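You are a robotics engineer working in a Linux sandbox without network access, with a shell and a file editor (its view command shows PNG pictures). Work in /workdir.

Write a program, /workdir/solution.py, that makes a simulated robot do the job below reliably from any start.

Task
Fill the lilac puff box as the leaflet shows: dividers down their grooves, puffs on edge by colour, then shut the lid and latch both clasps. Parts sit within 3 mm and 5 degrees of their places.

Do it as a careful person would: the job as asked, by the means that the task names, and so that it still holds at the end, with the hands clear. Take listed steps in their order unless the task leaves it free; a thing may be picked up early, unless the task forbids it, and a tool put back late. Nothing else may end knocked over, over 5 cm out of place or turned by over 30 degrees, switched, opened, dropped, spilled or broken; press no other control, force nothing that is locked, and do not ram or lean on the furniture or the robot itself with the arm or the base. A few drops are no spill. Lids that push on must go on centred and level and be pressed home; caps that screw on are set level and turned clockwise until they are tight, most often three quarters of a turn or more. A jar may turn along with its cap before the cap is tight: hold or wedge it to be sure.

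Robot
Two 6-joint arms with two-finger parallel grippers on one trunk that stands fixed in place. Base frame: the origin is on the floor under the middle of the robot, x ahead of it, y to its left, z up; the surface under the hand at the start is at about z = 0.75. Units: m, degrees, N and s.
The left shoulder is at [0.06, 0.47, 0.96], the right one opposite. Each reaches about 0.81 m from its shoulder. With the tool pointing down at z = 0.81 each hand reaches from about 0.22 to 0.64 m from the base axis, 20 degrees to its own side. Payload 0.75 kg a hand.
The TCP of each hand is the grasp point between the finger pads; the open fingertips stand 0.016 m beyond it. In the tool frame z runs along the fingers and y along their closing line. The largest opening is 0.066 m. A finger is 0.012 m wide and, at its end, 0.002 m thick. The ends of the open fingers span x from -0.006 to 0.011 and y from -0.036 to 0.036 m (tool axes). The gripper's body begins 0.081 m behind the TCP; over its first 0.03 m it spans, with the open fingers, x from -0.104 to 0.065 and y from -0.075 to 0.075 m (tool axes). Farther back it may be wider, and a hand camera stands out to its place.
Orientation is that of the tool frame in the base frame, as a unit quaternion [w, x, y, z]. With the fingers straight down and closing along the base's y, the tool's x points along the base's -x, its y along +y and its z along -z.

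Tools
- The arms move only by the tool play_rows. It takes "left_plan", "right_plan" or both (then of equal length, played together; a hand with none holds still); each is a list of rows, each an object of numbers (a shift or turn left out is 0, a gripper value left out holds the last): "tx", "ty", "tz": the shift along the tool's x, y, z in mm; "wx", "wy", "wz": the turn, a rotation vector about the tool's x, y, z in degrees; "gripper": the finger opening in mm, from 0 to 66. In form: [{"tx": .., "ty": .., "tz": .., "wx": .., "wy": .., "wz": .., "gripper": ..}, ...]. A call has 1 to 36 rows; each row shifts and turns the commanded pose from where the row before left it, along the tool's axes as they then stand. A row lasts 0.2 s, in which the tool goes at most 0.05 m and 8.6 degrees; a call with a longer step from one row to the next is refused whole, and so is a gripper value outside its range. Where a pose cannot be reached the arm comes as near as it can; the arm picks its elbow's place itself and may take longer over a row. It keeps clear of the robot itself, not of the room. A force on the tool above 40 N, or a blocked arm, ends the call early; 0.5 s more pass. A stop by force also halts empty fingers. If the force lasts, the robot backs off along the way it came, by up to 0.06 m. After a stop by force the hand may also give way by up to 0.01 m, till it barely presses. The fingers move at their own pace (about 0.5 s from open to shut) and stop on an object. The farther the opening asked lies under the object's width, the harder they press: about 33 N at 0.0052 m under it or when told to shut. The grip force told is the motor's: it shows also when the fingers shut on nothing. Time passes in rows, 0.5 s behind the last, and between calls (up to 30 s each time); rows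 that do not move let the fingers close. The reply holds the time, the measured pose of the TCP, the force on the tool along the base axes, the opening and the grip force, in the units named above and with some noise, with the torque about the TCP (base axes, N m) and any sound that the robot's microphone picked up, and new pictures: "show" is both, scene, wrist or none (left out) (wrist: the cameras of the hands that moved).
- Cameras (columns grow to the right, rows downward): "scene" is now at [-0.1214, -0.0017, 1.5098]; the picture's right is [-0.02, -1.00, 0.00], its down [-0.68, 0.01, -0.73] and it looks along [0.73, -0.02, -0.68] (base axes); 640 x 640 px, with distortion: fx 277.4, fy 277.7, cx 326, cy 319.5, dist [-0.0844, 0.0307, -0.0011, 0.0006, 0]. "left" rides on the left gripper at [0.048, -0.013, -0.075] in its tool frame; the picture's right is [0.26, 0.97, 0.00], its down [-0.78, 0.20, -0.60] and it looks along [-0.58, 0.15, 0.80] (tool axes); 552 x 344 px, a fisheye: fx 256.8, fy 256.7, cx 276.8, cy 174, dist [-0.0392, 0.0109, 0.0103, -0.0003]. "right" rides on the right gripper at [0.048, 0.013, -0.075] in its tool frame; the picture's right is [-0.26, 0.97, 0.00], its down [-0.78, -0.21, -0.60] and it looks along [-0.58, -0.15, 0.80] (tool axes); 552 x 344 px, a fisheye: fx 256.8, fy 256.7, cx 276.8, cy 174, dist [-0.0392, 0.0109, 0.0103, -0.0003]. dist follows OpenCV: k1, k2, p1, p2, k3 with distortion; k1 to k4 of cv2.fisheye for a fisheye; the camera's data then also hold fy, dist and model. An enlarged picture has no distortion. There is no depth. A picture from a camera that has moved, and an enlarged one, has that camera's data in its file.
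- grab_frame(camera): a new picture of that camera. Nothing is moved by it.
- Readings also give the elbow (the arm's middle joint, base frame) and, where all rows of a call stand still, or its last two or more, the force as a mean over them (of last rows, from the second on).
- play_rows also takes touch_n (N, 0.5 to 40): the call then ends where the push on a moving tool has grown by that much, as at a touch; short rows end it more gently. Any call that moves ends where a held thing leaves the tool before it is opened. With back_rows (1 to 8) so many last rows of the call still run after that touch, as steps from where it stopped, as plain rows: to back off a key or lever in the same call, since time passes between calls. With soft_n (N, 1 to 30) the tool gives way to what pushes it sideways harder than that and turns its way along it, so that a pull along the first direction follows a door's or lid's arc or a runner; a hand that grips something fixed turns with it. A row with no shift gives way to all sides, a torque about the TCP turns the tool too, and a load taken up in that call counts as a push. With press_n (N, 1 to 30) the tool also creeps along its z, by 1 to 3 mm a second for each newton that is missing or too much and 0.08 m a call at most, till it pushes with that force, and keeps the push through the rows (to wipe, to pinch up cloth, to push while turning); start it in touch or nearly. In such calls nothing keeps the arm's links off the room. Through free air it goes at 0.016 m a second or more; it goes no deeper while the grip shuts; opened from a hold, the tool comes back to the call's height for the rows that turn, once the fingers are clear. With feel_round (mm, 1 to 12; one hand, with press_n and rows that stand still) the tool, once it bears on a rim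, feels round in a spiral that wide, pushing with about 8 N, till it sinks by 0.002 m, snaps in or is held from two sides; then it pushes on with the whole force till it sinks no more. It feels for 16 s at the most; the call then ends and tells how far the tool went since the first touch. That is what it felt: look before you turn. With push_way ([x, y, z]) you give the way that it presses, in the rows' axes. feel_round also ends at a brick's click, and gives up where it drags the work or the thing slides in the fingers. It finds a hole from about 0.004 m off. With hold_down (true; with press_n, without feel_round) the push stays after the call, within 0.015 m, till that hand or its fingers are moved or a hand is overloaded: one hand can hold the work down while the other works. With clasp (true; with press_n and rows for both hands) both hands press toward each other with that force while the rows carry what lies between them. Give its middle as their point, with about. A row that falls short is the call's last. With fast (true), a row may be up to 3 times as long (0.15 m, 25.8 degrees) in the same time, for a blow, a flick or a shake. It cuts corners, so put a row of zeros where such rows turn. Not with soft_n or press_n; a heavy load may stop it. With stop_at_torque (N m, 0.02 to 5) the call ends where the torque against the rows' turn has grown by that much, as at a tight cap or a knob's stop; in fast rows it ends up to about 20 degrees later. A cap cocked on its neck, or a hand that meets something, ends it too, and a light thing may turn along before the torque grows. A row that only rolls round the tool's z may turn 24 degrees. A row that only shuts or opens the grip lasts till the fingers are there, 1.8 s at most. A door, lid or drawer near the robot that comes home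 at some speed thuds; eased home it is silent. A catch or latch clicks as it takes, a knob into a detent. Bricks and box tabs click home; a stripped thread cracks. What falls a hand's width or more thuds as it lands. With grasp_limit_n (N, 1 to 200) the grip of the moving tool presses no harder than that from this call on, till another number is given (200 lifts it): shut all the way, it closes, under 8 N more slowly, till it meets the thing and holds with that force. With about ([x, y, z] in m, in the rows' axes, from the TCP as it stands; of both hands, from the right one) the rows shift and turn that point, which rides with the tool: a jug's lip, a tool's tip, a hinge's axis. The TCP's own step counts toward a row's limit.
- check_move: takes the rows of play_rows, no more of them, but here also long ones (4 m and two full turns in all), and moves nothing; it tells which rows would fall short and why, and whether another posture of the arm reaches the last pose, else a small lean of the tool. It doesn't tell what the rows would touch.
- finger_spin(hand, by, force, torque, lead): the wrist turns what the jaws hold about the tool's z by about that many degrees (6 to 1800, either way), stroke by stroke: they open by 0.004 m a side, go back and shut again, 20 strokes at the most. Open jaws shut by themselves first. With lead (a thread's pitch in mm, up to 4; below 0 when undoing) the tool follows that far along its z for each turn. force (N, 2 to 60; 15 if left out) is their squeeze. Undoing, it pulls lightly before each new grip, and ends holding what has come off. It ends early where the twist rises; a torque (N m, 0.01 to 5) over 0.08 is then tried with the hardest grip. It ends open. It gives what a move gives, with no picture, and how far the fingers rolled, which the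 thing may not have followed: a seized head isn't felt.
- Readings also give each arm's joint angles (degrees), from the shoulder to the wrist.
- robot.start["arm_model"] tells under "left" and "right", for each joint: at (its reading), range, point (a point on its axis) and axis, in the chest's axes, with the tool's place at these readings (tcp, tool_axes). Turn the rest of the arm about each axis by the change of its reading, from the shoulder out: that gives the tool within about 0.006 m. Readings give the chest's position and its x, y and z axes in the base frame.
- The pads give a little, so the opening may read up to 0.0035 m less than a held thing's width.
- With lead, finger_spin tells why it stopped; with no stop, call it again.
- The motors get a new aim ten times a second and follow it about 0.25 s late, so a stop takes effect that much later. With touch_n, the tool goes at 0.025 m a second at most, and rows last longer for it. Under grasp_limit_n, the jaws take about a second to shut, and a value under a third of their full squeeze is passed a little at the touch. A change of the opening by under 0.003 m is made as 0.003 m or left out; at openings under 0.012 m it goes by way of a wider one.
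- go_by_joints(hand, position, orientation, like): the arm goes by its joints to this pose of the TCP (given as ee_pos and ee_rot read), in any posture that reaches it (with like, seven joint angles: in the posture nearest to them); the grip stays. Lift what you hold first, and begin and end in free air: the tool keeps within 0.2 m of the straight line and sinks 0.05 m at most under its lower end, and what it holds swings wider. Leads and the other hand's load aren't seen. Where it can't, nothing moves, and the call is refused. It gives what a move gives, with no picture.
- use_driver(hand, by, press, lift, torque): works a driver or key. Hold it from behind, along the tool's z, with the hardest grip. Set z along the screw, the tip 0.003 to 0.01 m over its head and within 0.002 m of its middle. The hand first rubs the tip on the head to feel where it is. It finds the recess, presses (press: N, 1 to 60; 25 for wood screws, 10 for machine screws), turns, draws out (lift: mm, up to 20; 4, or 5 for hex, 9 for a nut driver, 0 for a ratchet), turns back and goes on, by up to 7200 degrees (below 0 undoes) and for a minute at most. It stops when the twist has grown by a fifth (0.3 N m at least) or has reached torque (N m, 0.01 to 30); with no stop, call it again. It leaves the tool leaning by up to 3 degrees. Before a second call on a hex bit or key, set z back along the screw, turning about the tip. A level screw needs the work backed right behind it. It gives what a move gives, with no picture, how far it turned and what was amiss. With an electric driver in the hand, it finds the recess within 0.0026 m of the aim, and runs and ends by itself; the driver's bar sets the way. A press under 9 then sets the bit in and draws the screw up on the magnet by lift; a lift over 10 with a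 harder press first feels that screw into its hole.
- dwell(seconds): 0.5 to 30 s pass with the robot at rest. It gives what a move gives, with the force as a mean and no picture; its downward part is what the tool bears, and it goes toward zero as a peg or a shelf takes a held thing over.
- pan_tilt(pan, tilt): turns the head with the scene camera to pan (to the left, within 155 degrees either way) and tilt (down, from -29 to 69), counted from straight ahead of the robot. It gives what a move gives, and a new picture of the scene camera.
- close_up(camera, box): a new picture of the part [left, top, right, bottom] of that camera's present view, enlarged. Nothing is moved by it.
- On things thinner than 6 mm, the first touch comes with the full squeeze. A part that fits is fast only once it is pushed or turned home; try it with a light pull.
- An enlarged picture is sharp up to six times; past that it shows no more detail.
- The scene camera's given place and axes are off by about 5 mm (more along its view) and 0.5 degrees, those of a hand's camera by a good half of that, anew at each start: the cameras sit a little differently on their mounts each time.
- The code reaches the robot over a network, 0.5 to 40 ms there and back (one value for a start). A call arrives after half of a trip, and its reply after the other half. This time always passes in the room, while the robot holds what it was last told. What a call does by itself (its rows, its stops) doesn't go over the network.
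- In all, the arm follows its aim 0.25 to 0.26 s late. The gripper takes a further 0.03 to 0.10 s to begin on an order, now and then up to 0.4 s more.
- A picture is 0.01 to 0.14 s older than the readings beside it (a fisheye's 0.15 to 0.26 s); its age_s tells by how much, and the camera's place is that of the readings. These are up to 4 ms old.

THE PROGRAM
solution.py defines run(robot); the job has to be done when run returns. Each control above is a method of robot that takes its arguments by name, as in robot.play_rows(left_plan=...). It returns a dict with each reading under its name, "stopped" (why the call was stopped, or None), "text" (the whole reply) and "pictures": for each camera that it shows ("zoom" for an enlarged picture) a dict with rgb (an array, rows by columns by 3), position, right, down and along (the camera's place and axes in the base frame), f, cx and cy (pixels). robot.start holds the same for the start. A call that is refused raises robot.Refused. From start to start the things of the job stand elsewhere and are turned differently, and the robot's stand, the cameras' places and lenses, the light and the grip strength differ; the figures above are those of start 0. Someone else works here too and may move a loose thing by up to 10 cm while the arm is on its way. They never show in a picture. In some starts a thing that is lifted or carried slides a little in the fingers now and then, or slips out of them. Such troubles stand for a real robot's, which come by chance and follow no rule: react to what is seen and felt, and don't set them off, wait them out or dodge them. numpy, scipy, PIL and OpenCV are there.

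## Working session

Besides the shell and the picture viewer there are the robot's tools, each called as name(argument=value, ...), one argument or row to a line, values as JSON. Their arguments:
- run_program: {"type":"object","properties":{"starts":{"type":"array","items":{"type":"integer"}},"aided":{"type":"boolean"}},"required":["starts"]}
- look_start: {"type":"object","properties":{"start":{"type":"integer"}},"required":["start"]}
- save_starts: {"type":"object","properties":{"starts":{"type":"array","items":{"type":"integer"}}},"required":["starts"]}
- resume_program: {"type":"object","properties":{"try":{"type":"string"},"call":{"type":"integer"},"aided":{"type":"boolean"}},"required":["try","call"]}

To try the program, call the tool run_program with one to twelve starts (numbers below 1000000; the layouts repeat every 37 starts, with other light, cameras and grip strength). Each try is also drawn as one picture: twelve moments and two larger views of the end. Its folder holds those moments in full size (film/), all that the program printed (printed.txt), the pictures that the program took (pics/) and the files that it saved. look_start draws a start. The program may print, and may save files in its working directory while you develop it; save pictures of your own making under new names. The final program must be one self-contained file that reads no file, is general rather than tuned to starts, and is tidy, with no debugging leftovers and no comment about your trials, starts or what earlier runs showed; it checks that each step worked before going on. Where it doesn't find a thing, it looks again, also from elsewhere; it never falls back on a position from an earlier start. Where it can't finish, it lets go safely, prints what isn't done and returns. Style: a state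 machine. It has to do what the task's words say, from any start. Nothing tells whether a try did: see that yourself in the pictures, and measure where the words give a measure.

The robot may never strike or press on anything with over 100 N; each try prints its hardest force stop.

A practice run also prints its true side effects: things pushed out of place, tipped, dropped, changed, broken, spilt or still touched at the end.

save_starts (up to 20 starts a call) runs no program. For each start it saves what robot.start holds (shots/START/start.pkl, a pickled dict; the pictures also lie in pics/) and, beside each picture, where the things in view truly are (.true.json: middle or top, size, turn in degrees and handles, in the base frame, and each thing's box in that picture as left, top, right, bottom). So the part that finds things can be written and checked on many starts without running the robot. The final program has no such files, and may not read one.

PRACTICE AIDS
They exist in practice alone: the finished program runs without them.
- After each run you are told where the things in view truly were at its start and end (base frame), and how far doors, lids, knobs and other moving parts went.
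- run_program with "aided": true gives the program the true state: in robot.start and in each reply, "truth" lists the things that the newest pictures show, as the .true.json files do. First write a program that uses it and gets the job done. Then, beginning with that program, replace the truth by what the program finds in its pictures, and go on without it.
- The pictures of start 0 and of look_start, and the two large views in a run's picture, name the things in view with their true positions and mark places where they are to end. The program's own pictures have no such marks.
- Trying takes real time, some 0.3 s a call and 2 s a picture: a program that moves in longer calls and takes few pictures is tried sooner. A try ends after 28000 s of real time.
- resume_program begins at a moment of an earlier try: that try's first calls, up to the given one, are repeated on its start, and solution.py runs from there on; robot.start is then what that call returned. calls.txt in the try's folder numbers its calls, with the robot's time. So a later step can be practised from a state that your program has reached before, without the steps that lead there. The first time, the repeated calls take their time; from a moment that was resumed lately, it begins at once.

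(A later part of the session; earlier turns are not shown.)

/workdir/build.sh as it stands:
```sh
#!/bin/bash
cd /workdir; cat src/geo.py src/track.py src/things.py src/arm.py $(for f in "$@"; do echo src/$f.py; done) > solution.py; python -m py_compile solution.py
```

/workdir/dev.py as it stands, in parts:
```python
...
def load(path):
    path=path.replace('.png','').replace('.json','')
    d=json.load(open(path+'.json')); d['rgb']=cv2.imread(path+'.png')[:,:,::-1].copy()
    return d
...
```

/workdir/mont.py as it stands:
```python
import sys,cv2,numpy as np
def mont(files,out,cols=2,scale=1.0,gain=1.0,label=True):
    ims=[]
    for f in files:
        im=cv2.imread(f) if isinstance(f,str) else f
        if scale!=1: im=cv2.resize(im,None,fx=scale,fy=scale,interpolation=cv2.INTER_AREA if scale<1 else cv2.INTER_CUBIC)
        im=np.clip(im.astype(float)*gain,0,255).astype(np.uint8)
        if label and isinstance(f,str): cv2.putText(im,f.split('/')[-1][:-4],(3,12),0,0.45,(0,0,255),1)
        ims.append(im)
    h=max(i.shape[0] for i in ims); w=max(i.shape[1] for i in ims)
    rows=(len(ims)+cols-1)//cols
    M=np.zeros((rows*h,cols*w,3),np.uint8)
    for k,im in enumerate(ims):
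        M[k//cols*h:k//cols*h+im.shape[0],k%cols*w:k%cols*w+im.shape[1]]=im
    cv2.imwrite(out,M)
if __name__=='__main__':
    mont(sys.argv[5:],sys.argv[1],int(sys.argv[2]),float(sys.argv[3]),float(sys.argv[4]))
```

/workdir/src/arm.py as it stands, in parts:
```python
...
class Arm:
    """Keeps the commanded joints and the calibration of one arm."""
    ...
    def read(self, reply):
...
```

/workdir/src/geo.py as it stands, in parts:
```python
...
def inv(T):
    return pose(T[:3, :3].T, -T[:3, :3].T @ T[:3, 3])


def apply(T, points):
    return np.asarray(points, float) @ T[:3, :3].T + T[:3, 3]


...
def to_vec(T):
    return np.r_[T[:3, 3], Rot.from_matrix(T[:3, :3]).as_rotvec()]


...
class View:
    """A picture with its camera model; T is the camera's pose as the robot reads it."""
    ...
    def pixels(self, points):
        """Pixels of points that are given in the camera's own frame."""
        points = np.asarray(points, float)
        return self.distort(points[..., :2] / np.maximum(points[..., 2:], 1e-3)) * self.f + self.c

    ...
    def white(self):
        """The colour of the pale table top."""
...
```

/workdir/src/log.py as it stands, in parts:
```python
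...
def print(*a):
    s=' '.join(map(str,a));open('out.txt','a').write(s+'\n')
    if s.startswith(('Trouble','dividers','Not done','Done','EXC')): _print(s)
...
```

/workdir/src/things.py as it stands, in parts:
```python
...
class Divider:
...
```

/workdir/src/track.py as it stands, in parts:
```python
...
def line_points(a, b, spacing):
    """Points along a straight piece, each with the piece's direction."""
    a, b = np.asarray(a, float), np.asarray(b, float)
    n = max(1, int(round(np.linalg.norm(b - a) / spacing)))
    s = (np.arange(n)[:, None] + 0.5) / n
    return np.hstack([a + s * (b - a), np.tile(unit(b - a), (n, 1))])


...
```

run_program(
  starts=[2,6],
)

```text
start 2: the program ran to its end; ended at 568 s after 377 calls; force stops 0; side effects: none; picture: runs/024_start2/film.png
truly, at the start (base frame, m): lilac puff box middle [0.406, 0.065, 0.779], turned -95.0 degrees; divider middle [0.465, 0.418, 0.785], turned -80.0 degrees; divider middle [0.471, 0.381, 0.785], turned -80.0 degrees; divider middle [0.478, 0.343, 0.785], turned -80.0 degrees; divider middle [0.484, 0.306, 0.785], turned -80.0 degrees; divider middle [0.491, 0.268, 0.785], turned -80.0 degrees; brown cushion puff middle [0.353, -0.143, 0.785], turned -8.0 degrees; brown cushion puff middle [0.411, -0.309, 0.785], turned -8.0 degrees; purple cushion puff middle [0.259, -0.235, 0.785], turned -8.0 degrees; purple cushion puff middle [0.425, -0.206, 0.785], turned -8.0 degrees; pink cushion puff middle [0.331, -0.298, 0.785], turned -8.0 degrees; pink cushion puff middle [0.274, -0.132, 0.785], turned -8.0 degrees; yellow cushion puff middle [0.346, -0.195, 0.785], turned -8.0 degrees; yellow cushion puff middle [0.418, -0.257, 0.785], turned -8.0 degrees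; green cushion puff middle [0.267, -0.183, 0.785], turned -8.0 degrees; green cushion puff middle [0.339, -0.246, 0.785], turned -8.0 degrees
truly, at the end (base frame, m): lilac puff box middle [0.414, 0.063, 0.779], turned -96.0 degrees; divider middle [0.425, 0.149, 0.781], turned -96.0 degrees; divider middle [0.421, 0.105, 0.781], turned -96.0 degrees; divider middle [0.422, 0.063, 0.804], turned -97.0 degrees; divider middle [0.413, 0.019, 0.781], turned -96.0 degrees; divider middle [0.408, -0.025, 0.781], turned -96.0 degrees; brown cushion puff middle [0.429, 0.18, 0.781], turned -6.0 degrees; brown cushion puff middle [0.428, 0.163, 0.781], turned -6.0 degrees; purple cushion puff middle [0.424, 0.137, 0.781], turned -6.0 degrees; purple cushion puff middle [0.423, 0.118, 0.781], turned -6.0 degrees; pink cushion puff middle [0.41, 0.074, 0.781], turned -10.0 degrees; pink cushion puff middle [0.421, 0.095, 0.78], turned -5.0 degrees; yellow cushion puff middle [0.346, -0.195, 0.785], turned -8.0 degrees; yellow cushion puff middle [0.418, -0.257, 0.785], turned -8.0 degrees; green cushion puff middle [0.267, -0.183, 0.785], turned -8.0 degrees; green cushion puff middle [0.339, -0.246, 0.785], turned -8.0 degrees
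solution.py:716: RuntimeWarning: All-NaN slice encountered
  tints.append(np.nanmedian(sample(view.tint, uv[None])[0], 0))
Trouble: the box is not where it was
Trouble: the box is not where it was
Trouble: the pink puff has left the fingers
dividers {0, 1, 2, 3, 4} puffs 5 lid 180.0 latched set()

start 6: the program ran to its end; ended at 923 s after 619 calls; force stops 0; side effects: none; picture: runs/024_start6/film.png
truly, at the start (base frame, m): lilac puff box middle [0.36, -0.038, 0.779], turned -91.0 degrees; divider middle [0.401, 0.358, 0.785], turned -101.0 degrees; divider middle [0.393, 0.321, 0.785], turned -101.0 degrees; divider middle [0.386, 0.283, 0.785], turned -101.0 degrees; divider middle [0.379, 0.246, 0.785], turned -101.0 degrees; divider middle [0.372, 0.209, 0.785], turned -101.0 degrees; brown cushion puff middle [0.393, -0.252, 0.785], turned -1.0 degrees; brown cushion puff middle [0.47, -0.409, 0.785], turned -1.0 degrees; purple cushion puff middle [0.311, -0.354, 0.785], turned -1.0 degrees; purple cushion puff middle [0.472, -0.305, 0.785], turned -1.0 degrees; pink cushion puff middle [0.39, -0.408, 0.785], turned -1.0 degrees; pink cushion puff middle [0.313, -0.25, 0.785], turned -1.0 degrees; yellow cushion puff middle [0.392, -0.304, 0.785], turned -1.0 degrees; yellow cushion puff middle [0.471, -0.357, 0.785], turned -1.0 degrees; green cushion puff middle [0.312, -0.302, 0.785], turned -1.0 degrees; green cushion puff middle [0.391, -0.356, 0.785], turned -1.0 degrees
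truly, at the end (base frame, m): lilac puff box middle [0.385, -0.023, 0.779], turned -94.0 degrees; divider middle [0.393, 0.064, 0.781], turned -94.0 degrees; divider middle [0.39, 0.021, 0.781], turned -94.0 degrees; divider middle [0.387, -0.023, 0.781], turned -94.0 degrees; divider middle [0.384, -0.067, 0.781], turned -94.0 degrees; divider middle [0.38, -0.11, 0.781], turned -94.0 degrees; brown cushion puff middle [0.396, 0.096, 0.781], turned -3.0 degrees; brown cushion puff middle [0.394, 0.079, 0.781], turned -3.0 degrees; purple cushion puff middle [0.393, 0.052, 0.781], turned 177.0 degrees; purple cushion puff middle [0.39, 0.032, 0.781], turned 176.0 degrees; pink cushion puff middle [0.388, -0.014, 0.781], turned 176.0 degrees; pink cushion puff middle [0.39, 0.007, 0.781], turned 176.0 degrees; yellow cushion puff middle [0.386, -0.036, 0.781], turned 176.0 degrees; yellow cushion puff middle [0.384, -0.056, 0.781], turned 177.0 degrees; green cushion puff middle [0.382, -0.079, 0.781], turned 176.0 degrees; green cushion puff middle [0.381, -0.101, 0.781], turned 176.0 degrees
Trouble: the fingers shut on no puff in the box
Trouble: the fingers shut on no puff in the box
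Trouble: the fingers shut on no puff in the box
Trouble: the box is not where it was
Trouble: the box is not where it was
dividers {0, 1, 2, 3, 4} puffs 12 lid 0 latched {0}
```

```bash
cd /workdir
cut -c1-190 runs/024_start2/out.txt | sed -n 1,95p
```

```text
STATE begin call 0 t 0 goal None
STATE survey call 0 t 0 goal None
  survey box [416.7  62.8 750. ] [ 0.   0.  -4.1]
  survey rack [485.  343.1 750. ] [ 0.   0.  10.6]
  survey tray [ 350.6 -221.6  750. ] [ 0.   0.  -7.8]
STATE fetch_divider call 4 t 9 goal None
  0 l rack ok {'wide': True} s 0.99 n 165 moved [-0. -0.  0.] [ 0. -0.  0.] tip [  6.5  -0.1 216.7] [  1.5 -10.9   1.2]
  1 l rack ok  s 0.91 n 116 moved [-0. -0. -0.] [0. 0. 0.] tip [ -2.6 -76.5 124. ] [  0.2 -15.1  -0.2]
  2 l rack ok  s 0.77 n 65 moved [-0.  0.  0.] [-0. -0. -0.] tip [  1.4 -76.7  77.7] [  0.1 -14.8   0.1]
STATE seat_divider call 13 t 23 goal 4
  3 l box ok {'wide': True} s 0.94 n 162 moved [-0.  0.  0.] [-0. -0.  0.] tip [  0.9  -8.9 220.1] [ -0.1 -10.3   0.8]
  4 l box ok  s 0.80 n 103 moved [ 0. -0.  0.] [-0.  0.  0.] tip [ -0.9 -89.  118.6] [ -0.3 -14.7   0.2]
  4    held ok s 1.00 n 88 by [ 1.5 -0.4 -0.6] [-0.4  0.1 -0.6] at [  1.  -88.8 108.8] [-0.4  0.3 -0.3]
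  5 l box ok  s 0.94 n 78 moved [-0.  0. -0.] [0. 0. 0.] tip [ -1.1 -85.8  97.5] [  0.2 -15.8   0.5]
  5    held ok s 0.97 n 85 by [ 0.1  0.1 -0.5] [-0.   0.1 -0.1] at [  1.2 -85.4  87.2] [ 0.  -0.7  0. ]
  6 l box ok  s 0.91 n 61 moved [-0. -0.  0.] [ 0. -0. -0.] tip [ -1.6 -89.   85.2] [  1.1 -15.2   0.2]
  6    held ok s 0.91 n 80 by [ 0.2 -0.1  0.4] [ 0.3 -0.4 -0.2] at [  0.9 -88.5  75.2] [ 1.2 -0.4 -0.4]
  7 l box ok  s 0.79 n 62 moved [ 0.  0. -0.] [0. 0. 0.] tip [ -1.6 -87.6  86.2] [  0.1 -14.4   0.8]
  7    spot divider s 0.70 n 89 [ 1.8 -0.9 -1.2] [ 0.8 -2.7  0.1]
STATE fetch_divider call 30 t 46 goal 4
  8 l rack ok  s 0.94 n 120 moved [0. 0. 0.] [0. 0. 0.] tip [  2.  -35.4 124.6] [-0.2 -0.3  0.3]
  9 l rack ok  s 0.98 n 84 moved [ 0. -0.  0.] [-0. -0. -0.] tip [  0.4 -36.1  76.5] [ 0.  -0.2  0.2]
STATE seat_divider call 38 t 56 goal 3
  10 l box ok  s 0.90 n 97 moved [ 0.  0. -0.] [ 0. -0.  0.] tip [ -2.  -45.7 123. ] [-0.5  0.4 -0.9]
  10    held ok s 1.00 n 62 by [ 0.3  0.  -1.2] [ 0.1 -0.5 -0. ] at [ -2.1 -46.2 112.4] [-0.3 -0.  -0.8]
  11 l box ok  s 0.78 n 45 moved [-0. -0. -0.] [-0. -0. -0.] tip [  1.7 -42.1 101.1] [-0.4  0.3  0.1]
  11    held ok s 0.97 n 61 by [-0.3  0.2 -1.5] [-0.1 -0.2 -0.1] at [  1.3 -42.4  89.1] [-0.3 -0.3  0.1]
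  12 l box ok  s 0.86 n 38 moved [-0.  0.  0.] [0. 0. 0.] tip [  0.2 -44.   89.5] [ 0.2  0.7 -0. ]
  12    held ok s 1.00 n 63 by [ 0.  0. -1.] [-0.3  0.4  0.1] at [ -0.2 -44.1  76.5] [-0.   0.4  0. ]
  13 l box ok  s 0.93 n 79 moved [ 0.  0. -0.] [-0. -0.  0.] tip [ -1.  -44.4  84.4] [1.  0.7 0. ]
  13    spot divider s 0.59 n 50 [-2.6  0.1  1. ] [-0.2  1.  -0.1]
STATE fetch_divider call 53 t 77 goal 3
  14 l rack ok  s 0.89 n 114 moved [-0. -0. -0.] [-0. -0.  0.] tip [  1.2  -0.1 125.5] [ 0.1 -0.1  0.2]
  15 l rack ok  s 0.86 n 95 moved [-0.  0.  0.] [0. 0. 0.] tip [-1.1 -0.5 76. ] [-0.3  0.   0. ]
STATE seat_divider call 62 t 89 goal 2
  16 l box ok  s 0.87 n 96 moved [ 0. -0.  0.] [-0. -0.  0.] tip [ -4.3  -2.7 117.8] [-0.5  0.2 -0.4]
  16    held ok s 0.98 n 58 by [0.6 0.2 1.8] [-0.1 -0.2 -0.1] at [ -2.7  -2.8 111.3] [-0.6 -0.  -0.4]
  17 l box ok  s 0.73 n 40 moved [0. 0. 0.] [ 0.  0. -0.] tip [ -0.8   0.5 100.4] [0.7 0.3 0.2]
  17    held ok s 0.95 n 57 by [-0.3  0.   0.1] [ 0.  -0.1 -0. ] at [ 0.4  0.7 94. ] [ 0.6 -0.1  0.2]
  18 l box ok  s 0.85 n 40 moved [ 0. -0.  0.] [-0. -0.  0.] tip [-1.4  0.5 90.6] [ 0.1 -0.1  0.4]
  18    held ok s 0.98 n 59 by [-0.1  0.2 -0.5] [0.7 0.8 1.2] at [-0.3  0.8 83.7] [0.7 0.3 1.6]
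  19 l box ok  s 0.83 n 40 moved [-0. -0.  0.] [ 0. -0.  0.] tip [-0.3  1.5 95.7] [-0.7 -0.  -1. ]
  19    held ok s 0.98 n 59 by [-0.8 -0.  -0.6] [-0.6  0.3 -0.5] at [-0.1  1.6 88.3] [-0.8  0.7 -0.4]
  20 l box ok  s 0.72 n 33 moved [-0.  0.  0.] [0. 0. 0.] tip [-1.1  0.8 90.9] [-0.1 -1.6 -1. ]
  20    held ok s 0.95 n 57 by [ 0.2  0.2 -0.5] [0.7 0.  0.6] at [-0.4  1.2 83. ] [ 0.5 -0.8  0.3]
  21 l box ok  s 0.73 n 44 moved [ 0. -0.  0.] [-0. -0.  0.] tip [ 1.9 -2.1 97.8] [-0.7 -0.8 -1.2]
  21    held ok s 0.98 n 62 by [-2.3  0.  -0.7] [-0.6  1.2 -0.4] at [ 0.2 -1.8 89.2] [-0.6  1.2 -0.3]
  22 l box ok  s 0.85 n 41 moved [-0. -0. -0.] [0. 0. 0.] tip [ 1.7 -0.  89. ] [ 0.3 -2.5 -1. ]
  22    held ok s 0.98 n 63 by [-0.7  0.  -0.4] [0.1 0.4 0.1] at [-0.5  0.5 79.9] [ 0.4 -0.1  0. ]
  23 l box ok  s 0.63 n 37 moved [0. 0. 0.] [0. 0. 0.] tip [-4.1 -1.3 78.9] [-1.  -2.1 -1.2]
  23    spot divider s 0.63 n 84 [ 0.5 -0.5  0.4] [ 1.6 -0.8  2.2]
STATE fetch_divider call 91 t 127 goal 2
  24 l rack ok  s 1.00 n 115 moved [-0. -0. -0.] [-0. -0.  0.] tip [  3.2  41.4 121.9] [-0.   0.3 -0.1]
  25 l rack ok  s 0.99 n 77 moved [-0. -0.  0.] [ 0.  0. -0.] tip [ 0.5 39.  75.4] [ 0.  -0.2  0.2]
STATE seat_divider call 99 t 138 goal 1
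  26 l box ok  s 0.81 n 87 moved [ 0. -0.  0.] [-0. -0. -0.] tip [ -1.3  41.8 118.9] [-0.1 -0.4 -0.5]
  26    held ok s 1.00 n 62 by [0.3 0.1 1.5] [ 0.2 -0.3  0. ] at [ -1.   41.8 111.1] [-0.3 -0.5 -0.6]
  27 l box ok  s 0.85 n 46 moved [-0. -0. -0.] [-0. -0. -0.] tip [ 0.7 44.7 97.4] [-0.2 -0.2 -0.1]
  27    held ok s 1.00 n 62 by [-0.2  0.   0.2] [ 0.  -0.1  0. ] at [ 0.7 44.8 89.9] [-0.3 -0.5 -0.1]
  28 l box ok  s 0.83 n 35 moved [-0. -0. -0.] [-0.  0. -0.] tip [-0.2 44.4 83.4] [0.2 0.2 0. ]
  28    held ok s 1.00 n 61 by [-0.   0.  -0.1] [-0.   0.8  0.1] at [-0.2 44.5 75.7] [0.1 0.7 0.1]
  29 l box ok  s 0.78 n 61 moved [ 0.  0. -0.] [-0. -0.  0.] tip [ 2.2 40.2 85.3] [ 0.  -0.4  0.2]
  29    spot divider s 0.97 n 115 [ 3.   0.  -4.1] [0.1 0.2 0.1]
STATE fetch_divider call 114 t 159 goal 1
  30 l rack ok  s 0.99 n 86 moved [ 0. -0.  0.] [-0. -0. -0.] tip [  2.2  76.7 122.5] [-0.3  0.1 -0.1]
  31 l rack ok  s 1.00 n 67 moved [ 0. -0.  0.] [ 0.  0. -0.] tip [-0.2 75.8 77.5] [ 0.1 -0.5  0. ]
STATE seat_divider call 123 t 171 goal 0
  32 l box ok  s 0.77 n 79 moved [-0. -0.  0.] [-0.  0. -0.] tip [ -1.2  88.9 119.6] [ 0.1 -0.7 -0.2]
  32    held ok s 0.98 n 62 by [ 0.3 -0.  -0.9] [ 0.4 -0.7 -0.1] at [ -1.9  88.6 109. ] [ 0.2 -1.3 -0.3]
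  33 l box ok  s 0.84 n 47 moved [0. 0. 0.] [-0.  0.  0.] tip [  0.9  87.8 100.9] [ 0.5  0.6 -0.1]
  33    held ok s 0.98 n 62 by [-0.1  0.1 -0.8] [-0.1 -0.1  0.1] at [-0.1 87.9 89.6] [ 0.5 -0.1 -0. ]
  34 l box ok  s 0.83 n 40 moved [-0. -0. -0.] [ 0. -0.  0.] tip [ 0.8 86.6 86.7] [ 0.3  0.8 -0.4]
  34    held ok s 0.97 n 62 by [-0.1  0.1 -0.6] [0.  0.2 0. ] at [-0.3 86.7 74.8] [ 0.4  0.3 -0.3]
  35 l box ok  s 0.71 n 44 moved [ 0. -0.  0.] [-0. -0. -0.] tip [ 1.2 87.8 85.9] [-0.1  0.6 -0.2]
  35    spot divider s 1.00 n 102 [ 2.8 -0.8 -0.9] [ 0.9 -2.  -0.3]
STATE fetch_puff call 134 t 185 goal 0
  36 r tray ok {'wide': True} s 0.87 n 182 moved [-0.  0. -0.] [ 0. -0.  0.] tip [ 12.3   1.3 219.4] [ -2.2 -10.9   1.9]
  37 r tray ok  s 0.76 n 106 moved [-0.  0.  0.] [ 0.  0. -0.] tip [ -4.7  78.7 123. ] [-0.6 -6.7 -0.1]
  38 r tray ok  s 0.84 n 76 moved [-0.  0.  0.] [-0. -0.  0.] tip [ 0.4 80.8 79.3] [ 0.6 -5.4 -0.1]
  38    spot brown puff s 0.88 n 68 [-2.3 -1.4 -0.7] [ 0.2  0.  -0.3]
STATE hand_over call 145 t 202 goal 0
  39    held ok s 0.91 n 68 by [-0.2  0.   0.8] [-0.3  0.  -0.7] at [ -47.3 -229.7  106. ] [-0.5 -5.4 -3.5]
  40    spot brown puff s 0.78 n 60 [ 8.8 15.6 -4.2] [-0.1 -0.   3.7]
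  41    spot brown puff s 0.78 n 60 [-0.3  0.6 -0.2] [ 0.3 -0.  -0.3]
STATE seat_puff call 159 t 227 goal 0
  42 l box ok  s 0.84 n 71 moved [ 0.  0. -0.] [-0. -0.  0.] tip [ -2.1 118.6 123.8] [-0.6  0.2  0.1]
  42    held ok s 0.74 n 56 by [ 0.1  0.1 -1.3] [-0.2 -0.   0.4] at [ -1.9 118.5 104.1] [-0.8  0.3  0.5]
    ribbon -7.645321409167423
STATE drop_puff call 163 t 234 goal 0
  43 l box ok  s 0.69 n 40 moved [-0. -0. -0.] [ 0.  0. -0.] tip [ -1.3 119.6  80.6] [-0.3 -3.3 -0.5]
  43    held ok s 0.73 n 55 by [0. 0. 0.] [ 0. -0. -0.] at [  0.2 119.6  61. ] [-0.4  0.4 -0.2]
  44 l box NO  s 0.74 n 29 moved [-0.3  0.7 -1.2] [ 0.8  0.1 -0. ] tip [ -1.6 119.2  55.6] [-0.  -3.6 -0.4]
Trouble: the box is not where it was
STATE survey call 166 t 235 goal 0
  survey box [423.8  60.5 750. ] [ 0.   0.  -4.6]
```

```bash
cd /workdir && grep -E "RESULT|ribbon|CORRECT|Trouble|LATCH|front|pressed|heard|stopped|^     [0-9][0-9] |not seen" runs/024_start6/out.txt | cut -c1-200; echo; grep -E "RESULT|ribbon|CORRECT|Trouble|heard|stopped|not seen" runs/024_start2/out.txt | cut -c1-200
```

```text
    ribbon -9.913628484975177
RESULT left 0 brown puff [0.4 0.7 7.2] [ 0.2 -0.1  0.2] [0.4 0.4 7.2] [ 0.2 -0.1  0.2] [ 0.5  0.3 -0.4] [-0.1  0.  -0.1]
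    ribbon None
RESULT right 1 brown puff [-0.3  0.2  8.2] [-0.2 -0.2 -0.1] [-0.2  1.7  8.5] [ 0.1 -0.3  0.1] [-0.5  1.4 -0.1] [-0.3  0.   0.3]
    ribbon -81.29864700770653
RESULT right 2 purple puff [0.8 0.2 9.6] [-0.5 -0.  -0.1] [ 1.6 -0.3  9.4] [-0.6 -0.2 -0.1] [ 0.7  1.1 -0.1] [-0.3 -0.   0.2]
    ribbon -79.52068308614946
RESULT right 3 purple puff [ 0.6 -1.   6.4] [-0.1 -0.2 -0.1] [ 0.2 -0.9  6.5] [-0.  -0.1 -0.1] [-0.3 -0.4  0.1] [-0.5  0.  -0.6]
    ribbon -79.52293002411113
RESULT right 4 pink puff [ 0.3 -0.1  7.9] [-0.2  0.  -0.2] [ 0.  -0.6  8. ] [-0.3  0.1 -0.2] [ 1.4 -0.4  0.2] [-0.8 -0.  -0.1]
    ribbon -78.76515151409717
RESULT right 5 pink puff [-0.2  0.1  8.5] [ 0.1  0.6 -0. ] [-0.8  0.   9. ] [ 0.   0.7 -0. ] [-0.6 -1.1  0.4] [-0.7  0.  -0. ]
    ribbon None
RESULT right 6 yellow puff [0.  0.6 7.5] [-0.3  0.2 -0.1] [-0.2  0.4  7.5] [-0.3  0.3 -0.2] [1.  1.  0.1] [-1.2 -0.   0.1]
    ribbon None
RESULT right 7 yellow puff [-0.2 -0.9  9.5] [-0.1 -0.2 -0. ] [ 0.3 -0.7  9.4] [-0.1 -0.4  0.1] [-0.1 -0.5  0.2] [-1.3  0.   0.2]
    ribbon None
RESULT right 8 green puff [-0.4  0.9  8.1] [-0.2 -0.4  0. ] [ 1.3 -0.1  8.1] [-0.3 -0.7 -0.1] [0.5 1.3 0.2] [-1.  -0.   0.6]
    ribbon None
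RESULT right 9 green puff [ 0.4 -1.2  6.9] [-0.3 -0.1  0.3] [-0.7 -1.4  6.1] [-0.2  0.1  0.2] [-0.8 -2.1 -0.6] [-0.1 -0.   0.4]
CORRECT 9 [-0.8 -2.1 -0.6] [-0.1 -0.   0.4]
Trouble: the fingers shut on no puff in the box
CORRECT 9 [-0.8 -2.1 -0.6] [-0.1 -0.   0.4]
Trouble: the fingers shut on no puff in the box
CORRECT 9 [-0.8 -2.1 -0.6] [-0.1 -0.   0.4]
Trouble: the fingers shut on no puff in the box
    ribbon None
Trouble: the box is not where it was
    ribbon None
Trouble: the box is not where it was
    ribbon None
RESULT right 10 blue puff [0.4 0.5 6.6] [ 0.1 -0.  -0.3] [-0.1  0.9  6.5] [ 0.2  0.1 -0.4] [0.6 0.6 0. ] [-0.4 -0.  -0.1]
    ribbon None
RESULT right 11 blue puff [ 0.  -0.7  7.8] [-0.1 -0.1  0.1] [0.5 0.2 7.5] [ 0.1 -0.3  0.2] [ 1.2  0.8 -0.1] [-0.2  0.   0. ]
  heard thud
LATCH 0 left 10
    front 0.07410005766719427
    pressed [-30.2  70.   61.9] [  9.  -26.6 -90.4] [-4.44  6.45 21.67]
     62 0.0642 6.5 None
  heard click
     59 0.0603 5.2 click
    front 0.061905721014245386
LATCH 1 right 10
    front 0.07750333125210675
    pressed [-32.3 -68.2  61.3] [ -8.3 -27.2  90.5] [-5.96 -6.   22.62]
     62 0.0651 10.0 None
     59 0.0636 15.3 None
  heard click
     56 0.0606 16.3 click
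    front 0.06410702515509824
LATCH 1 right 10
    front 0.06370002923469635
    pressed [-30.1 -64.6  61.4] [ -7.9 -28.2  89.9] [-5.83 -6.25 23.12]
     62 0.063 3.7 None
     59 0.0627 13.0 None
     56 0.0624 19.5 None
     53 0.0618 30.8 None
     50 0.0615 29.9 None
    front 0.06409090599431393
LATCH 1 right 10
    front 0.06361874585835388
    pressed [-29.9 -63.1  60.4] [ -7.9 -28.6  89.8] [-6.23 -6.9  24.58]
     62 0.0633 4.0 None
     59 0.063 12.9 None
     56 0.0627 32.3 None
     53 0.0624 31.1 None
     50 0.0624 30.7 None
    front 0.06415607313029942

    ribbon -7.645321409167423
Trouble: the box is not where it was
    ribbon -11.258479525926234
RESULT left 0 brown puff [-0.5 -0.   6.7] [-0.5  0.2  0. ] [-1.3  0.4  6.8] [-0.5  0.3  0.1] [ 0.6 -0.7 -0.5] [-0.6 -0.  -0.3]
    ribbon -8.85760192304555
Trouble: the box is not where it was
    ribbon -11.329987170986016
RESULT left 1 brown puff [ 0.2 -0.3  2.9] [-0.2 -0.1 -0.3] [-0.5 -0.1  2.8] [-0.1  0.1 -0.3] [ 0.8 -0.6 -0.5] [-1.2  0.  -0.3]
    ribbon -12.203572143876897
RESULT left 2 purple puff [-0.3 -0.1  6.8] [-0.3 -0.2 -0. ] [ 0.2 -0.7  7.3] [-0.4 -0.2 -0. ] [-0.8  0.3 -0.2] [ 0.2  0.  -0.1]
    ribbon -10.66388337259363
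RESULT left 3 purple puff [ 0.4 -0.7  4.2] [0.4 0.  0.1] [ 1.2 -1.4  4.2] [ 0.2 -0.2  0.1] [ 0.  -1.4 -0.1] [ 0.5 -0.  -0. ]
    ribbon -11.167829886174786
RESULT left 4 pink puff [0.1 0.9 6.8] [-0.9  0.4 -0.2] [-0.   0.5  5.3] [-1.1  0.2 -0.2] [0.4 0.7 0.4] [-1.1  0.  -0.2]
  stopped stopped in row 9 (left hand): the held thing left the tool; the commanded pose is now the measured one
Trouble: the pink puff has left the fingers
```

```bash
cd /workdir && tail -5 runs/024_start6/printed.txt | cut -c1-300; ls runs/024_start6 | grep -v '^d[0-9]'; python mont.py v/a.png 3 0.7 1 runs/024_start2/d0{17,18,19,20,21,22,23,27,29}.jpg; grep -A14 "CORRECT 9" runs/024_start6/out.txt | cut -c1-170 | head -30
```

```text
Trouble: the fingers shut on no puff in the box
Trouble: the fingers shut on no puff in the box
Trouble: the box is not where it was
Trouble: the box is not where it was
dividers {0, 1, 2, 3, 4} puffs 12 lid 0 latched {0}
calls.txt
film
film.png
log.pkl
out.txt
pics
printed.txt
s000.jpg
s115.jpg
s117.jpg
s121.jpg
s125.jpg
s127.jpg
solution.py
states.txt
CORRECT 9 [-0.8 -2.1 -0.6] [-0.1 -0.   0.4]
  114 r box ok  s 0.78 n 38 moved [ 0. -0.  0.] [-0. -0. -0.] tip [ -0.3 -76.2  65.8] [ 0.6 -0.   0.5]
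Trouble: the fingers shut on no puff in the box
STATE survey call 440 t 613 goal 9
  survey box [367.5 -39.2 750. ] [ 0.   0.  -1.6]
  survey rack [390.2 283.1 750. ] [  0.    0.  -11.3]
  survey tray [ 391.4 -332.4  750. ] [ 0.   0.  -1.4]
STATE lift_misplaced call 445 t 623 goal 9
CORRECT 9 [-0.8 -2.1 -0.6] [-0.1 -0.   0.4]
  115 r box ok  s 0.67 n 80 moved [ 0. -0.  0.] [ 0. -0.  0.] tip [ -5.  -85.6 116.9] [-0.8  0.7  0.9]
  116 r box ok  s 0.73 n 45 moved [-0.  0. -0.] [-0.  0.  0.] tip [ -0.2 -79.4  62.3] [0.8 0.1 0.1]
Trouble: the fingers shut on no puff in the box
STATE survey call 455 t 640 goal 9
  survey box [370.2 -28.9 750. ] [ 0.  0. -1.]
  survey rack [390.2 283.1 750. ] [  0.    0.  -11.3]
  survey tray [ 391.5 -332.5  750. ] [ 0.   0.  -1.4]
STATE lift_misplaced call 459 t 648 goal 9
CORRECT 9 [-0.8 -2.1 -0.6] [-0.1 -0.   0.4]
  117 r box NO  s 0.39 n 55 moved [0.9 2.3 1.7] [ 0.7  0.3 -0.1] tip [ -2.4 -74.3 117.5] [0.2 0.3 0.5]
  118 r box ok {'wide': True} s 0.93 n 202 moved [-0. -0.  0.] [ 0.  0. -0.] tip [ -0.7 -11.3 219.6] [ -1.3 -10.4  -0.5]
  119 r box ok  s 0.74 n 106 moved [ 0. -0.  0.] [ 0. -0. -0.] tip [  2.  -76.7 119.7] [-0.1 -0.3  0.4]
  120 r box ok  s 0.78 n 50 moved [ 0.  0. -0.] [0. 0. 0.] tip [ -0.1 -78.1  64.5] [ 0.6 -0.1  0.4]
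Trouble: the fingers shut on no puff in the box
STATE survey call 474 t 670 goal 9
  survey box [370.4 -18.6 750. ] [ 0.   0.  -1.9]
  survey rack [390.2 283.1 750. ] [  0.    0.  -11.4]
  survey tray [ 391.5 -332.6  750. ] [ 0.   0.  -1.4]
STATE fetch_puff call 478 t 678 goal 9
  121 r tray ok  s 0.87 n 94 moved [-0.  0. -0.] [-0. -0.  0.] tip [-83.3 -78.1 122.2] [ -0.2 -17.6  -0. ]
  122 r tray ok  s 0.96 n 80 moved [ 0. -0.  0.] [ 0. -0.  0.] tip [-85.2 -76.5  77.1] [  0.2 -16.9   0.1]
```

View /workdir/v/a.png

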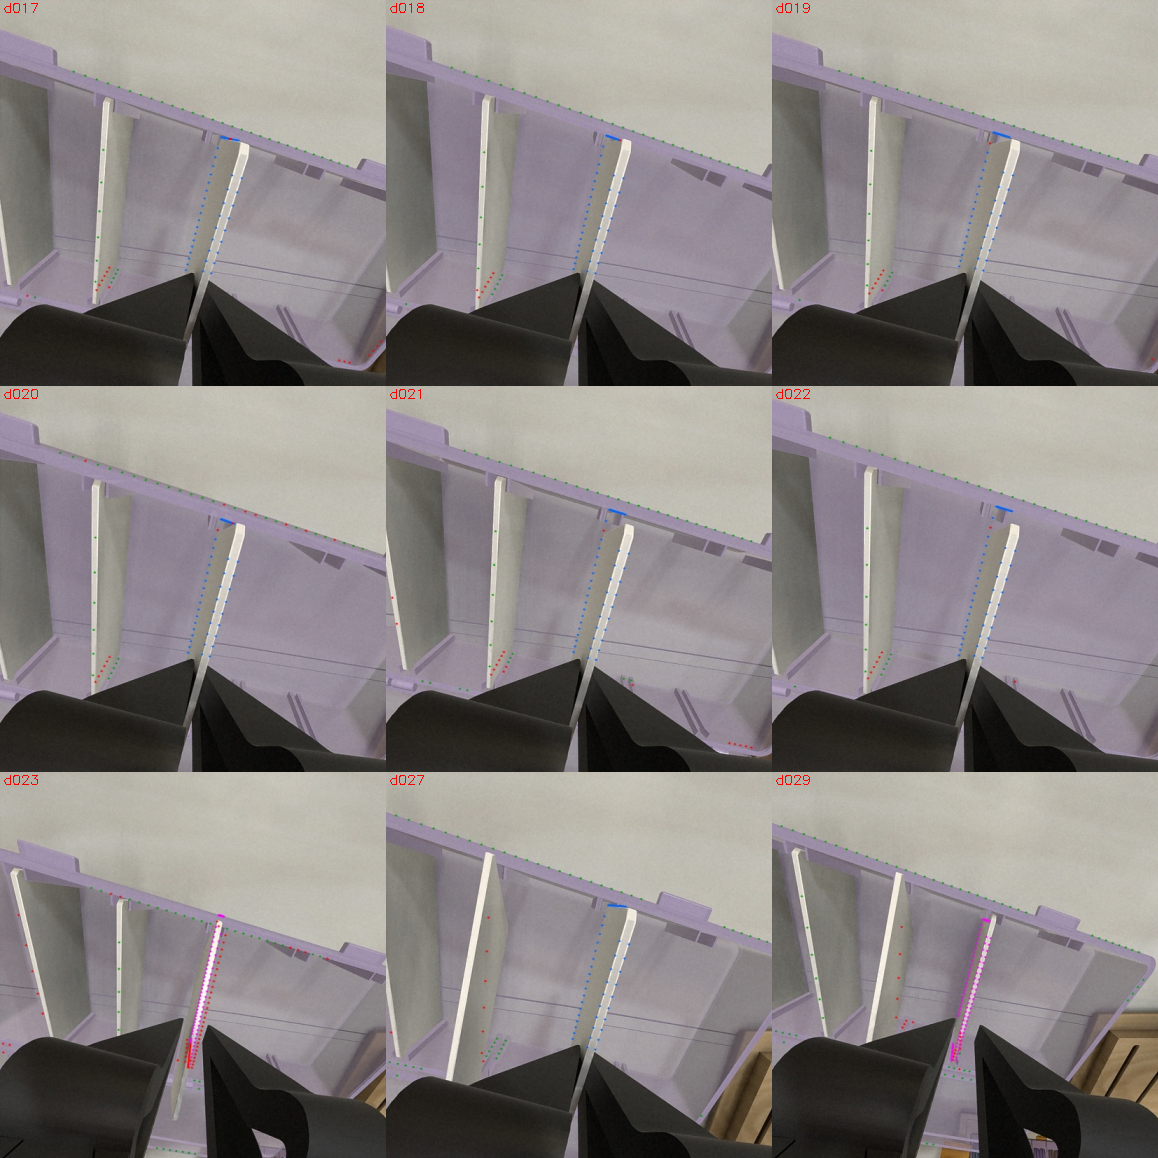

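```bash
cd /workdir && cat > lib.py <<'EOF'
from dev import *
for f in('geo','track','things','arm','job'):exec(open(f'/workdir/src/{f}.py').read())
from mont import mont
np.set_printoptions(precision=2)
def logview(e,cast=None):
    rgb=e['rgb'] if 'rgb' in e else cv2.imdecode(e['jpg'],1)
    return View(dict(rgb=rgb,right=[1,0,0],down=[0,1,0],along=[0,0,1],position=[0,0,0],f=e['f'][0],cx=e['c'][0],cy=e['c'][1]),e.get('cast',cast))
def fmt(T): v=to_vec(T);return '%s %s'%((v[:3]*1000).round(1),np.degrees(v[3:]).round(1))
def fake(e):
    a=Arm.__new__(Arm);a.name=e['arm'];a.q=e['q'];a.offset=e['offset'];a.mount=e['mount'];a.cast=e.get('cast');a.width=e['width'];a.offsets={'box':0,'rack':0,'tray':0};a.held=e.get('held0');a.part=None;return a
def log(r): return pickle.load(open(glob.glob(f'/workdir/runs/{r}*/log.pkl')[0],'rb'))
def zoom(v,P,r=40,s=5,lines=(),gain=None):
    u=v.pixels(P);x0,y0=int(u[0])-r,int(u[1])-r
    im=np.clip(v.rgb[:,:,::-1]*(gain or 200/v.white.max()),0,255).astype(np.uint8)
    M=np.float32([[s,0,-x0*s+(s-1)/2],[0,s,-y0*s+(s-1)/2]]);o=cv2.warpAffine(im,M,(2*r*s,2*r*s),flags=cv2.INTER_CUBIC)
    for L,c in lines:
        for p in v.pixels(L):
            q=M@[*p,1]
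            if abs(q).max()<3000: cv2.circle(o,(int(q[0]*16),int(q[1]*16)),18,c,-1,cv2.LINE_AA,4)
    return o
EOF
python - <<'EOF'
from lib import *
G=log('024_start2');ims=[]
for i in (4,10,11,12,16,17,18,20,22,26,27,28):
    e=G[i];v=logview(e);T=inv(e['mount'])@e['held'];x,y,z=Divider.half
    L=np.vstack([line_points(a,b,0.004)[:,:3] for s in(-y,y) for a,b in (((-x,s,-z),(-x,s,z)),((-x,s,z),(0,s,z)),((-x,s,-z),(0,s,-z)))])
    B=np.vstack([line_points((xx,-.12,0.058),(xx,.12,0.058),0.003)[:,:3] for xx in(-0.0472,-0.0507)])
    o=zoom(v,apply(T,[-x,0,0.005]),32,5,[(apply(T,L),(255,0,0)),(apply(e['T'],B),(0,160,0))]);cv2.putText(o,str(i),(3,14),0,.5,(0,0,255));ims.append(o)
mont(ims,'v/a.png',4)
EOF
```

```text
(no output)
```

View /workdir/v/a.png

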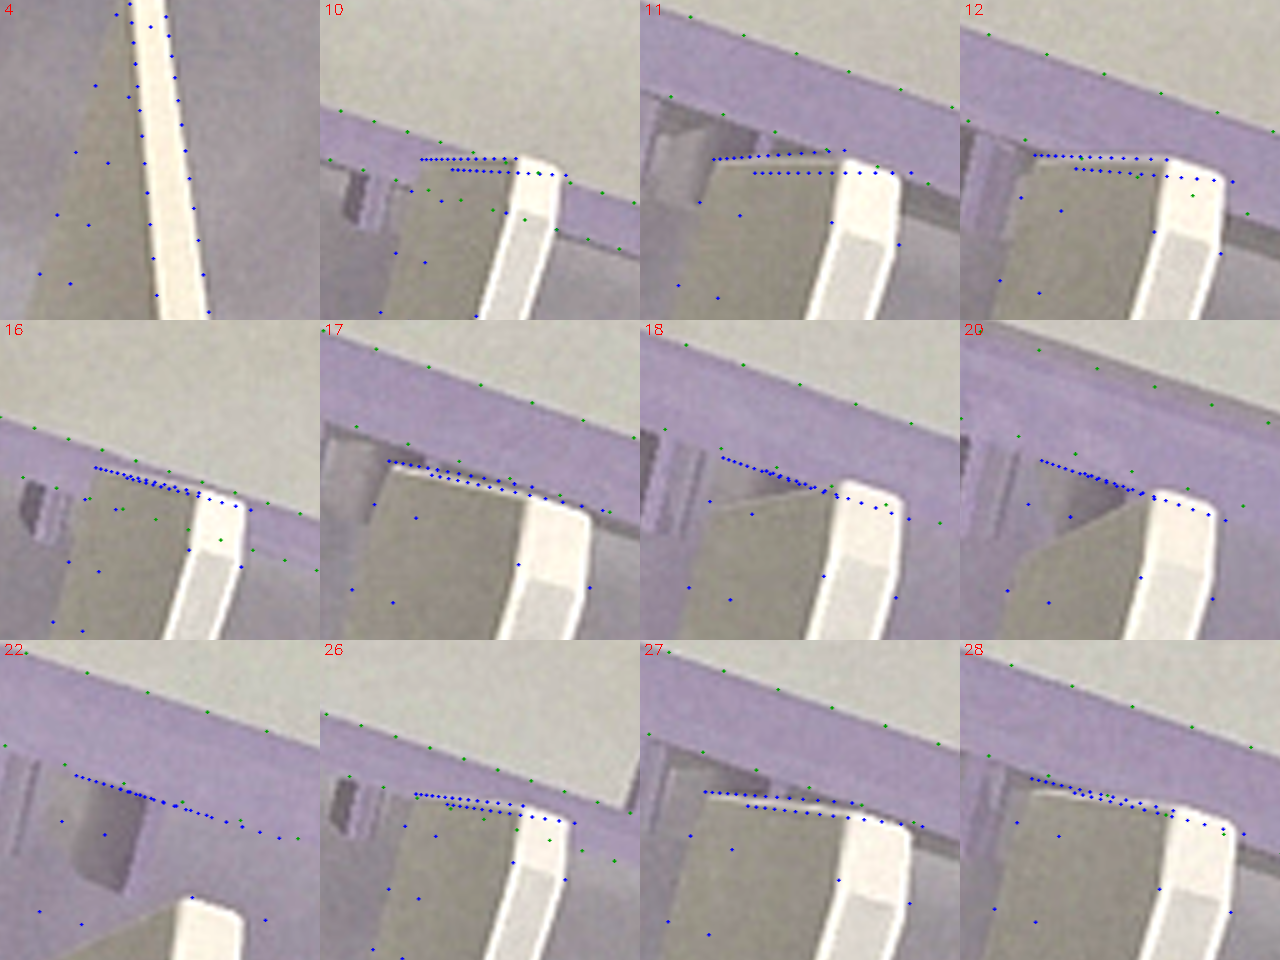

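```bash
cd /workdir && tail -22 runs/024_start2/out.txt | cut -c1-180; python -c "
import json;d=json.load(open('shots/0/pics/000_scene.true.json'));print(d.keys());[print(x) for x in d['things'][:2]+d['things'][-1:]]"; grep -n "thud" -B12 -A8 runs/024_start6/out.txt | cut -c1-170 | tail -22;  grep -A12 "STATE latch" runs/024_start6/out.txt | cut -c1-170 | sed -n 14,30p
```

```text
  88    held ok s 0.74 n 56 by [ 0.1 -0.1 -0.1] [-0.2 -0.  -0. ] at [ 0.1 31.7 37.8] [-0.9  0.4 -0.2]
  89 l box ok  s 0.79 n 68 moved [ 0. -0.  0.] [-0. -0. -0.] tip [-0.2 31.8 89.8] [-2.3  0.2 -0.2]
  89    spot pink puff s 0.81 n 62 [0.4 0.7 0.4] [-1.1  0.  -0.2]
RESULT left 4 pink puff [0.1 0.9 6.8] [-0.9  0.4 -0.2] [-0.   0.5  5.3] [-1.1  0.2 -0.2] [0.4 0.7 0.4] [-1.1  0.  -0.2]
STATE fetch_puff call 348 t 517 goal 4
  90 r tray ok  s 0.86 n 96 moved [-0.  0. -0.] [-0. -0. -0.] tip [ -3.6 -78.1 126.6] [ 0.7 -6.6  0.1]
  91 r tray ok  s 0.89 n 65 moved [-0.  0.  0.] [ 0. -0.  0.] tip [ -0.6 -76.6  78.3] [ 0.4 -4.6 -0.4]
  91    spot pink puff s 0.89 n 68 [-5.7  0.4  0.8] [ 0.8 -0.  -0.9]
STATE hand_over call 358 t 531 goal 5
  92    held ok s 0.84 n 64 by [-1.   0.   1.5] [-0.1  0.   0.1] at [ -60.7 -371.   108.5] [-0.6 -5.5 -4.1]
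  93    spot pink puff s 0.72 n 55 [-2.  12.5  4.1] [-1.  -0.   2.6]
  94    spot pink puff s 0.79 n 59 [ 0.7  0.3 -0.1] [-0.9 -0.   0.3]
STATE seat_puff call 371 t 556 goal 5
  stopped stopped in row 9 (left hand): the held thing left the tool; the commanded pose is now the measured one
Trouble: the pink puff has left the fingers
STATE survey call 373 t 560 goal 5
  survey box [430.1  60.6 750. ] [ 0.   0.  -4.7]
  survey rack [485.6 342.6 750. ] [ 0.   0.  10.5]
  survey tray [ 357.4 -222.6  750. ] [ 0.   0.  -7.7]
STATE finish call 377 t 568 goal 5
dividers {0, 1, 2, 3, 4} puffs 5 lid 180.0 latched set()
END t 568 box [419.3  61.3 750. ] [ 0.  0. -5.]
dict_keys(['time_s', 'things'])
{'name': 'lilac puff box', 'centre': [0.388, 0.049, 0.779], 'size': [0.268, 0.105, 0.059], 'yaw': -95.0, 'tilt': 0, 'foot_top_z': [0.75, 0.809], 'box': [260, 357, 349, 400]}
{'name': 'divider', 'centre': [0.305, 0.407, 0.785], 'size': [0.002, 0.093, 0.054], 'yaw': -95.0, 'tilt': 0, 'foot_top_z': [0.758, 0.812], 'box': [174, 384, 194, 419]}
{'name': 'green cushion puff', 'centre': [0.412, -0.288, 0.785], 'size': [0.054, 0.054, 0.016], 'yaw': 18.0, 'tilt': 90, 'foot_top_z': [0.756, 0.814], 'box': [403, 361, 416, 378]}
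347-STATE drop_puff call 528 t 756 goal 11
348-  134 r box ok  s 0.79 n 53 moved [-0. -0. -0.] [-0.  0.  0.] tip [   4.3 -118.1   77.8] [ 1.5 -2.5  0.1]
349-  134    held ok s 0.80 n 61 by [-0.2  0.   0.3] [-0.1  0.   0.1] at [  -0.9 -117.9   60.5] [ 0.1 -0.5 -0. ]
350-  135 r box ok  s 0.89 n 41 moved [-0.  0. -0.] [-0.  0.  0.] tip [   5.5 -119.7   55.8] [ 1.5 -2.1  0.2]
351-  135    held ok s 0.79 n 60 by [-0.1 -0.   0.2] [-0.2  0.   0. ] at [   0.  -119.5   38.8] [-0.1 -0.1  0.1]
352-  136 r box ok  s 0.69 n 68 moved [-0. -0. -0.] [-0.  0. -0.] tip [   6.4 -118.6   90.8] [ 1.9 -2.7  0.3]
353-  136    spot blue puff s 0.90 n 69 [ 0.6  0.  -0.4] [0.1 0.  0.1]
354-  136    spot blue puff s 0.92 n 71 [ 1.2  0.8 -0.1] [-0.2  0.   0. ]
355-RESULT right 11 blue puff [ 0.  -0.7  7.8] [-0.1 -0.1  0.1] [0.5 0.2 7.5] [ 0.1 -0.3  0.2] [ 1.2  0.8 -0.1] [-0.2  0.   0. ]
356-STATE shut_lid call 535 t 763 goal 11
357-  137 l box ok  s 0.79 n 87 moved [0. 0. 0.] [ 0. -0.  0.] tip [ 30.4  91.6 122.3] [0.6 0.3 0.2]
358-  138 l box ok  s 0.65 n 71 moved [-0.  0. -0.] [ 0. -0. -0.] tip [124.4 156.8  62.8] [-31.4 -53.1 -56.4]
359:  heard thud
360-STATE latch call 554 t 802 goal 11
361-LATCH 0 left 10
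362-  139 l box ok {'wide': True} s 0.79 n 119 moved [-0.  0. -0.] [ 0.  0. -0.] tip [-46.7  82.6 135. ] [  8.5 -24.8 -86.7]
363-    front 0.07410005766719427
364-  140 l box ok  s 0.80 n 109 moved [-0. -0.  0.] [-0. -0. -0.] tip [-39.8  75.4  86.8] [  8.7 -24.4 -90.8]
365-    pressed [-30.2  70.   61.9] [  9.  -26.6 -90.4] [-4.44  6.45 21.67]
366-     62 0.0642 6.5 None
367-  heard click
  142 r box ok {'wide': True} s 0.53 n 101 moved [-0.  0.  0.] [0. 0. 0.] tip [-47.5 -78.8 130.2] [ -9.2 -25.6  90.2]
    front 0.07750333125210675
  143 r box ok  s 0.66 n 113 moved [ 0. -0.  0.] [0. 0. 0.] tip [-36.7 -73.4  85.1] [-10.6 -23.8  90.7]
    pressed [-32.3 -68.2  61.3] [ -8.3 -27.2  90.5] [-5.96 -6.   22.62]
     62 0.0651 10.0 None
     59 0.0636 15.3 None
  heard click
     56 0.0606 16.3 click
  144 r box ok {'wide': True} s 0.65 n 113 moved [0. 0. 0.] [ 0. -0. -0.] tip [-45.4 -73.2 141.5] [ -7.2 -26.1  89.7]
    front 0.06410702515509824
STATE latch call 584 t 853 goal 11
LATCH 1 right 10
  145 r box ok {'wide': True} s 0.65 n 108 moved [ 0.  0. -0.] [ 0. -0.  0.] tip [-37.7 -72.3 134.2] [ -8.1 -24.8  90.4]
    front 0.06370002923469635
  146 r box ok  s 0.61 n 106 moved [-0.  0. -0.] [ 0. -0.  0.] tip [-37.2 -72.9  90.5] [ -9.2 -24.9  90.1]
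    pressed [-30.1 -64.6  61.4] [ -7.9 -28.2  89.9] [-5.83 -6.25 23.12]
     62 0.063 3.7 None
```

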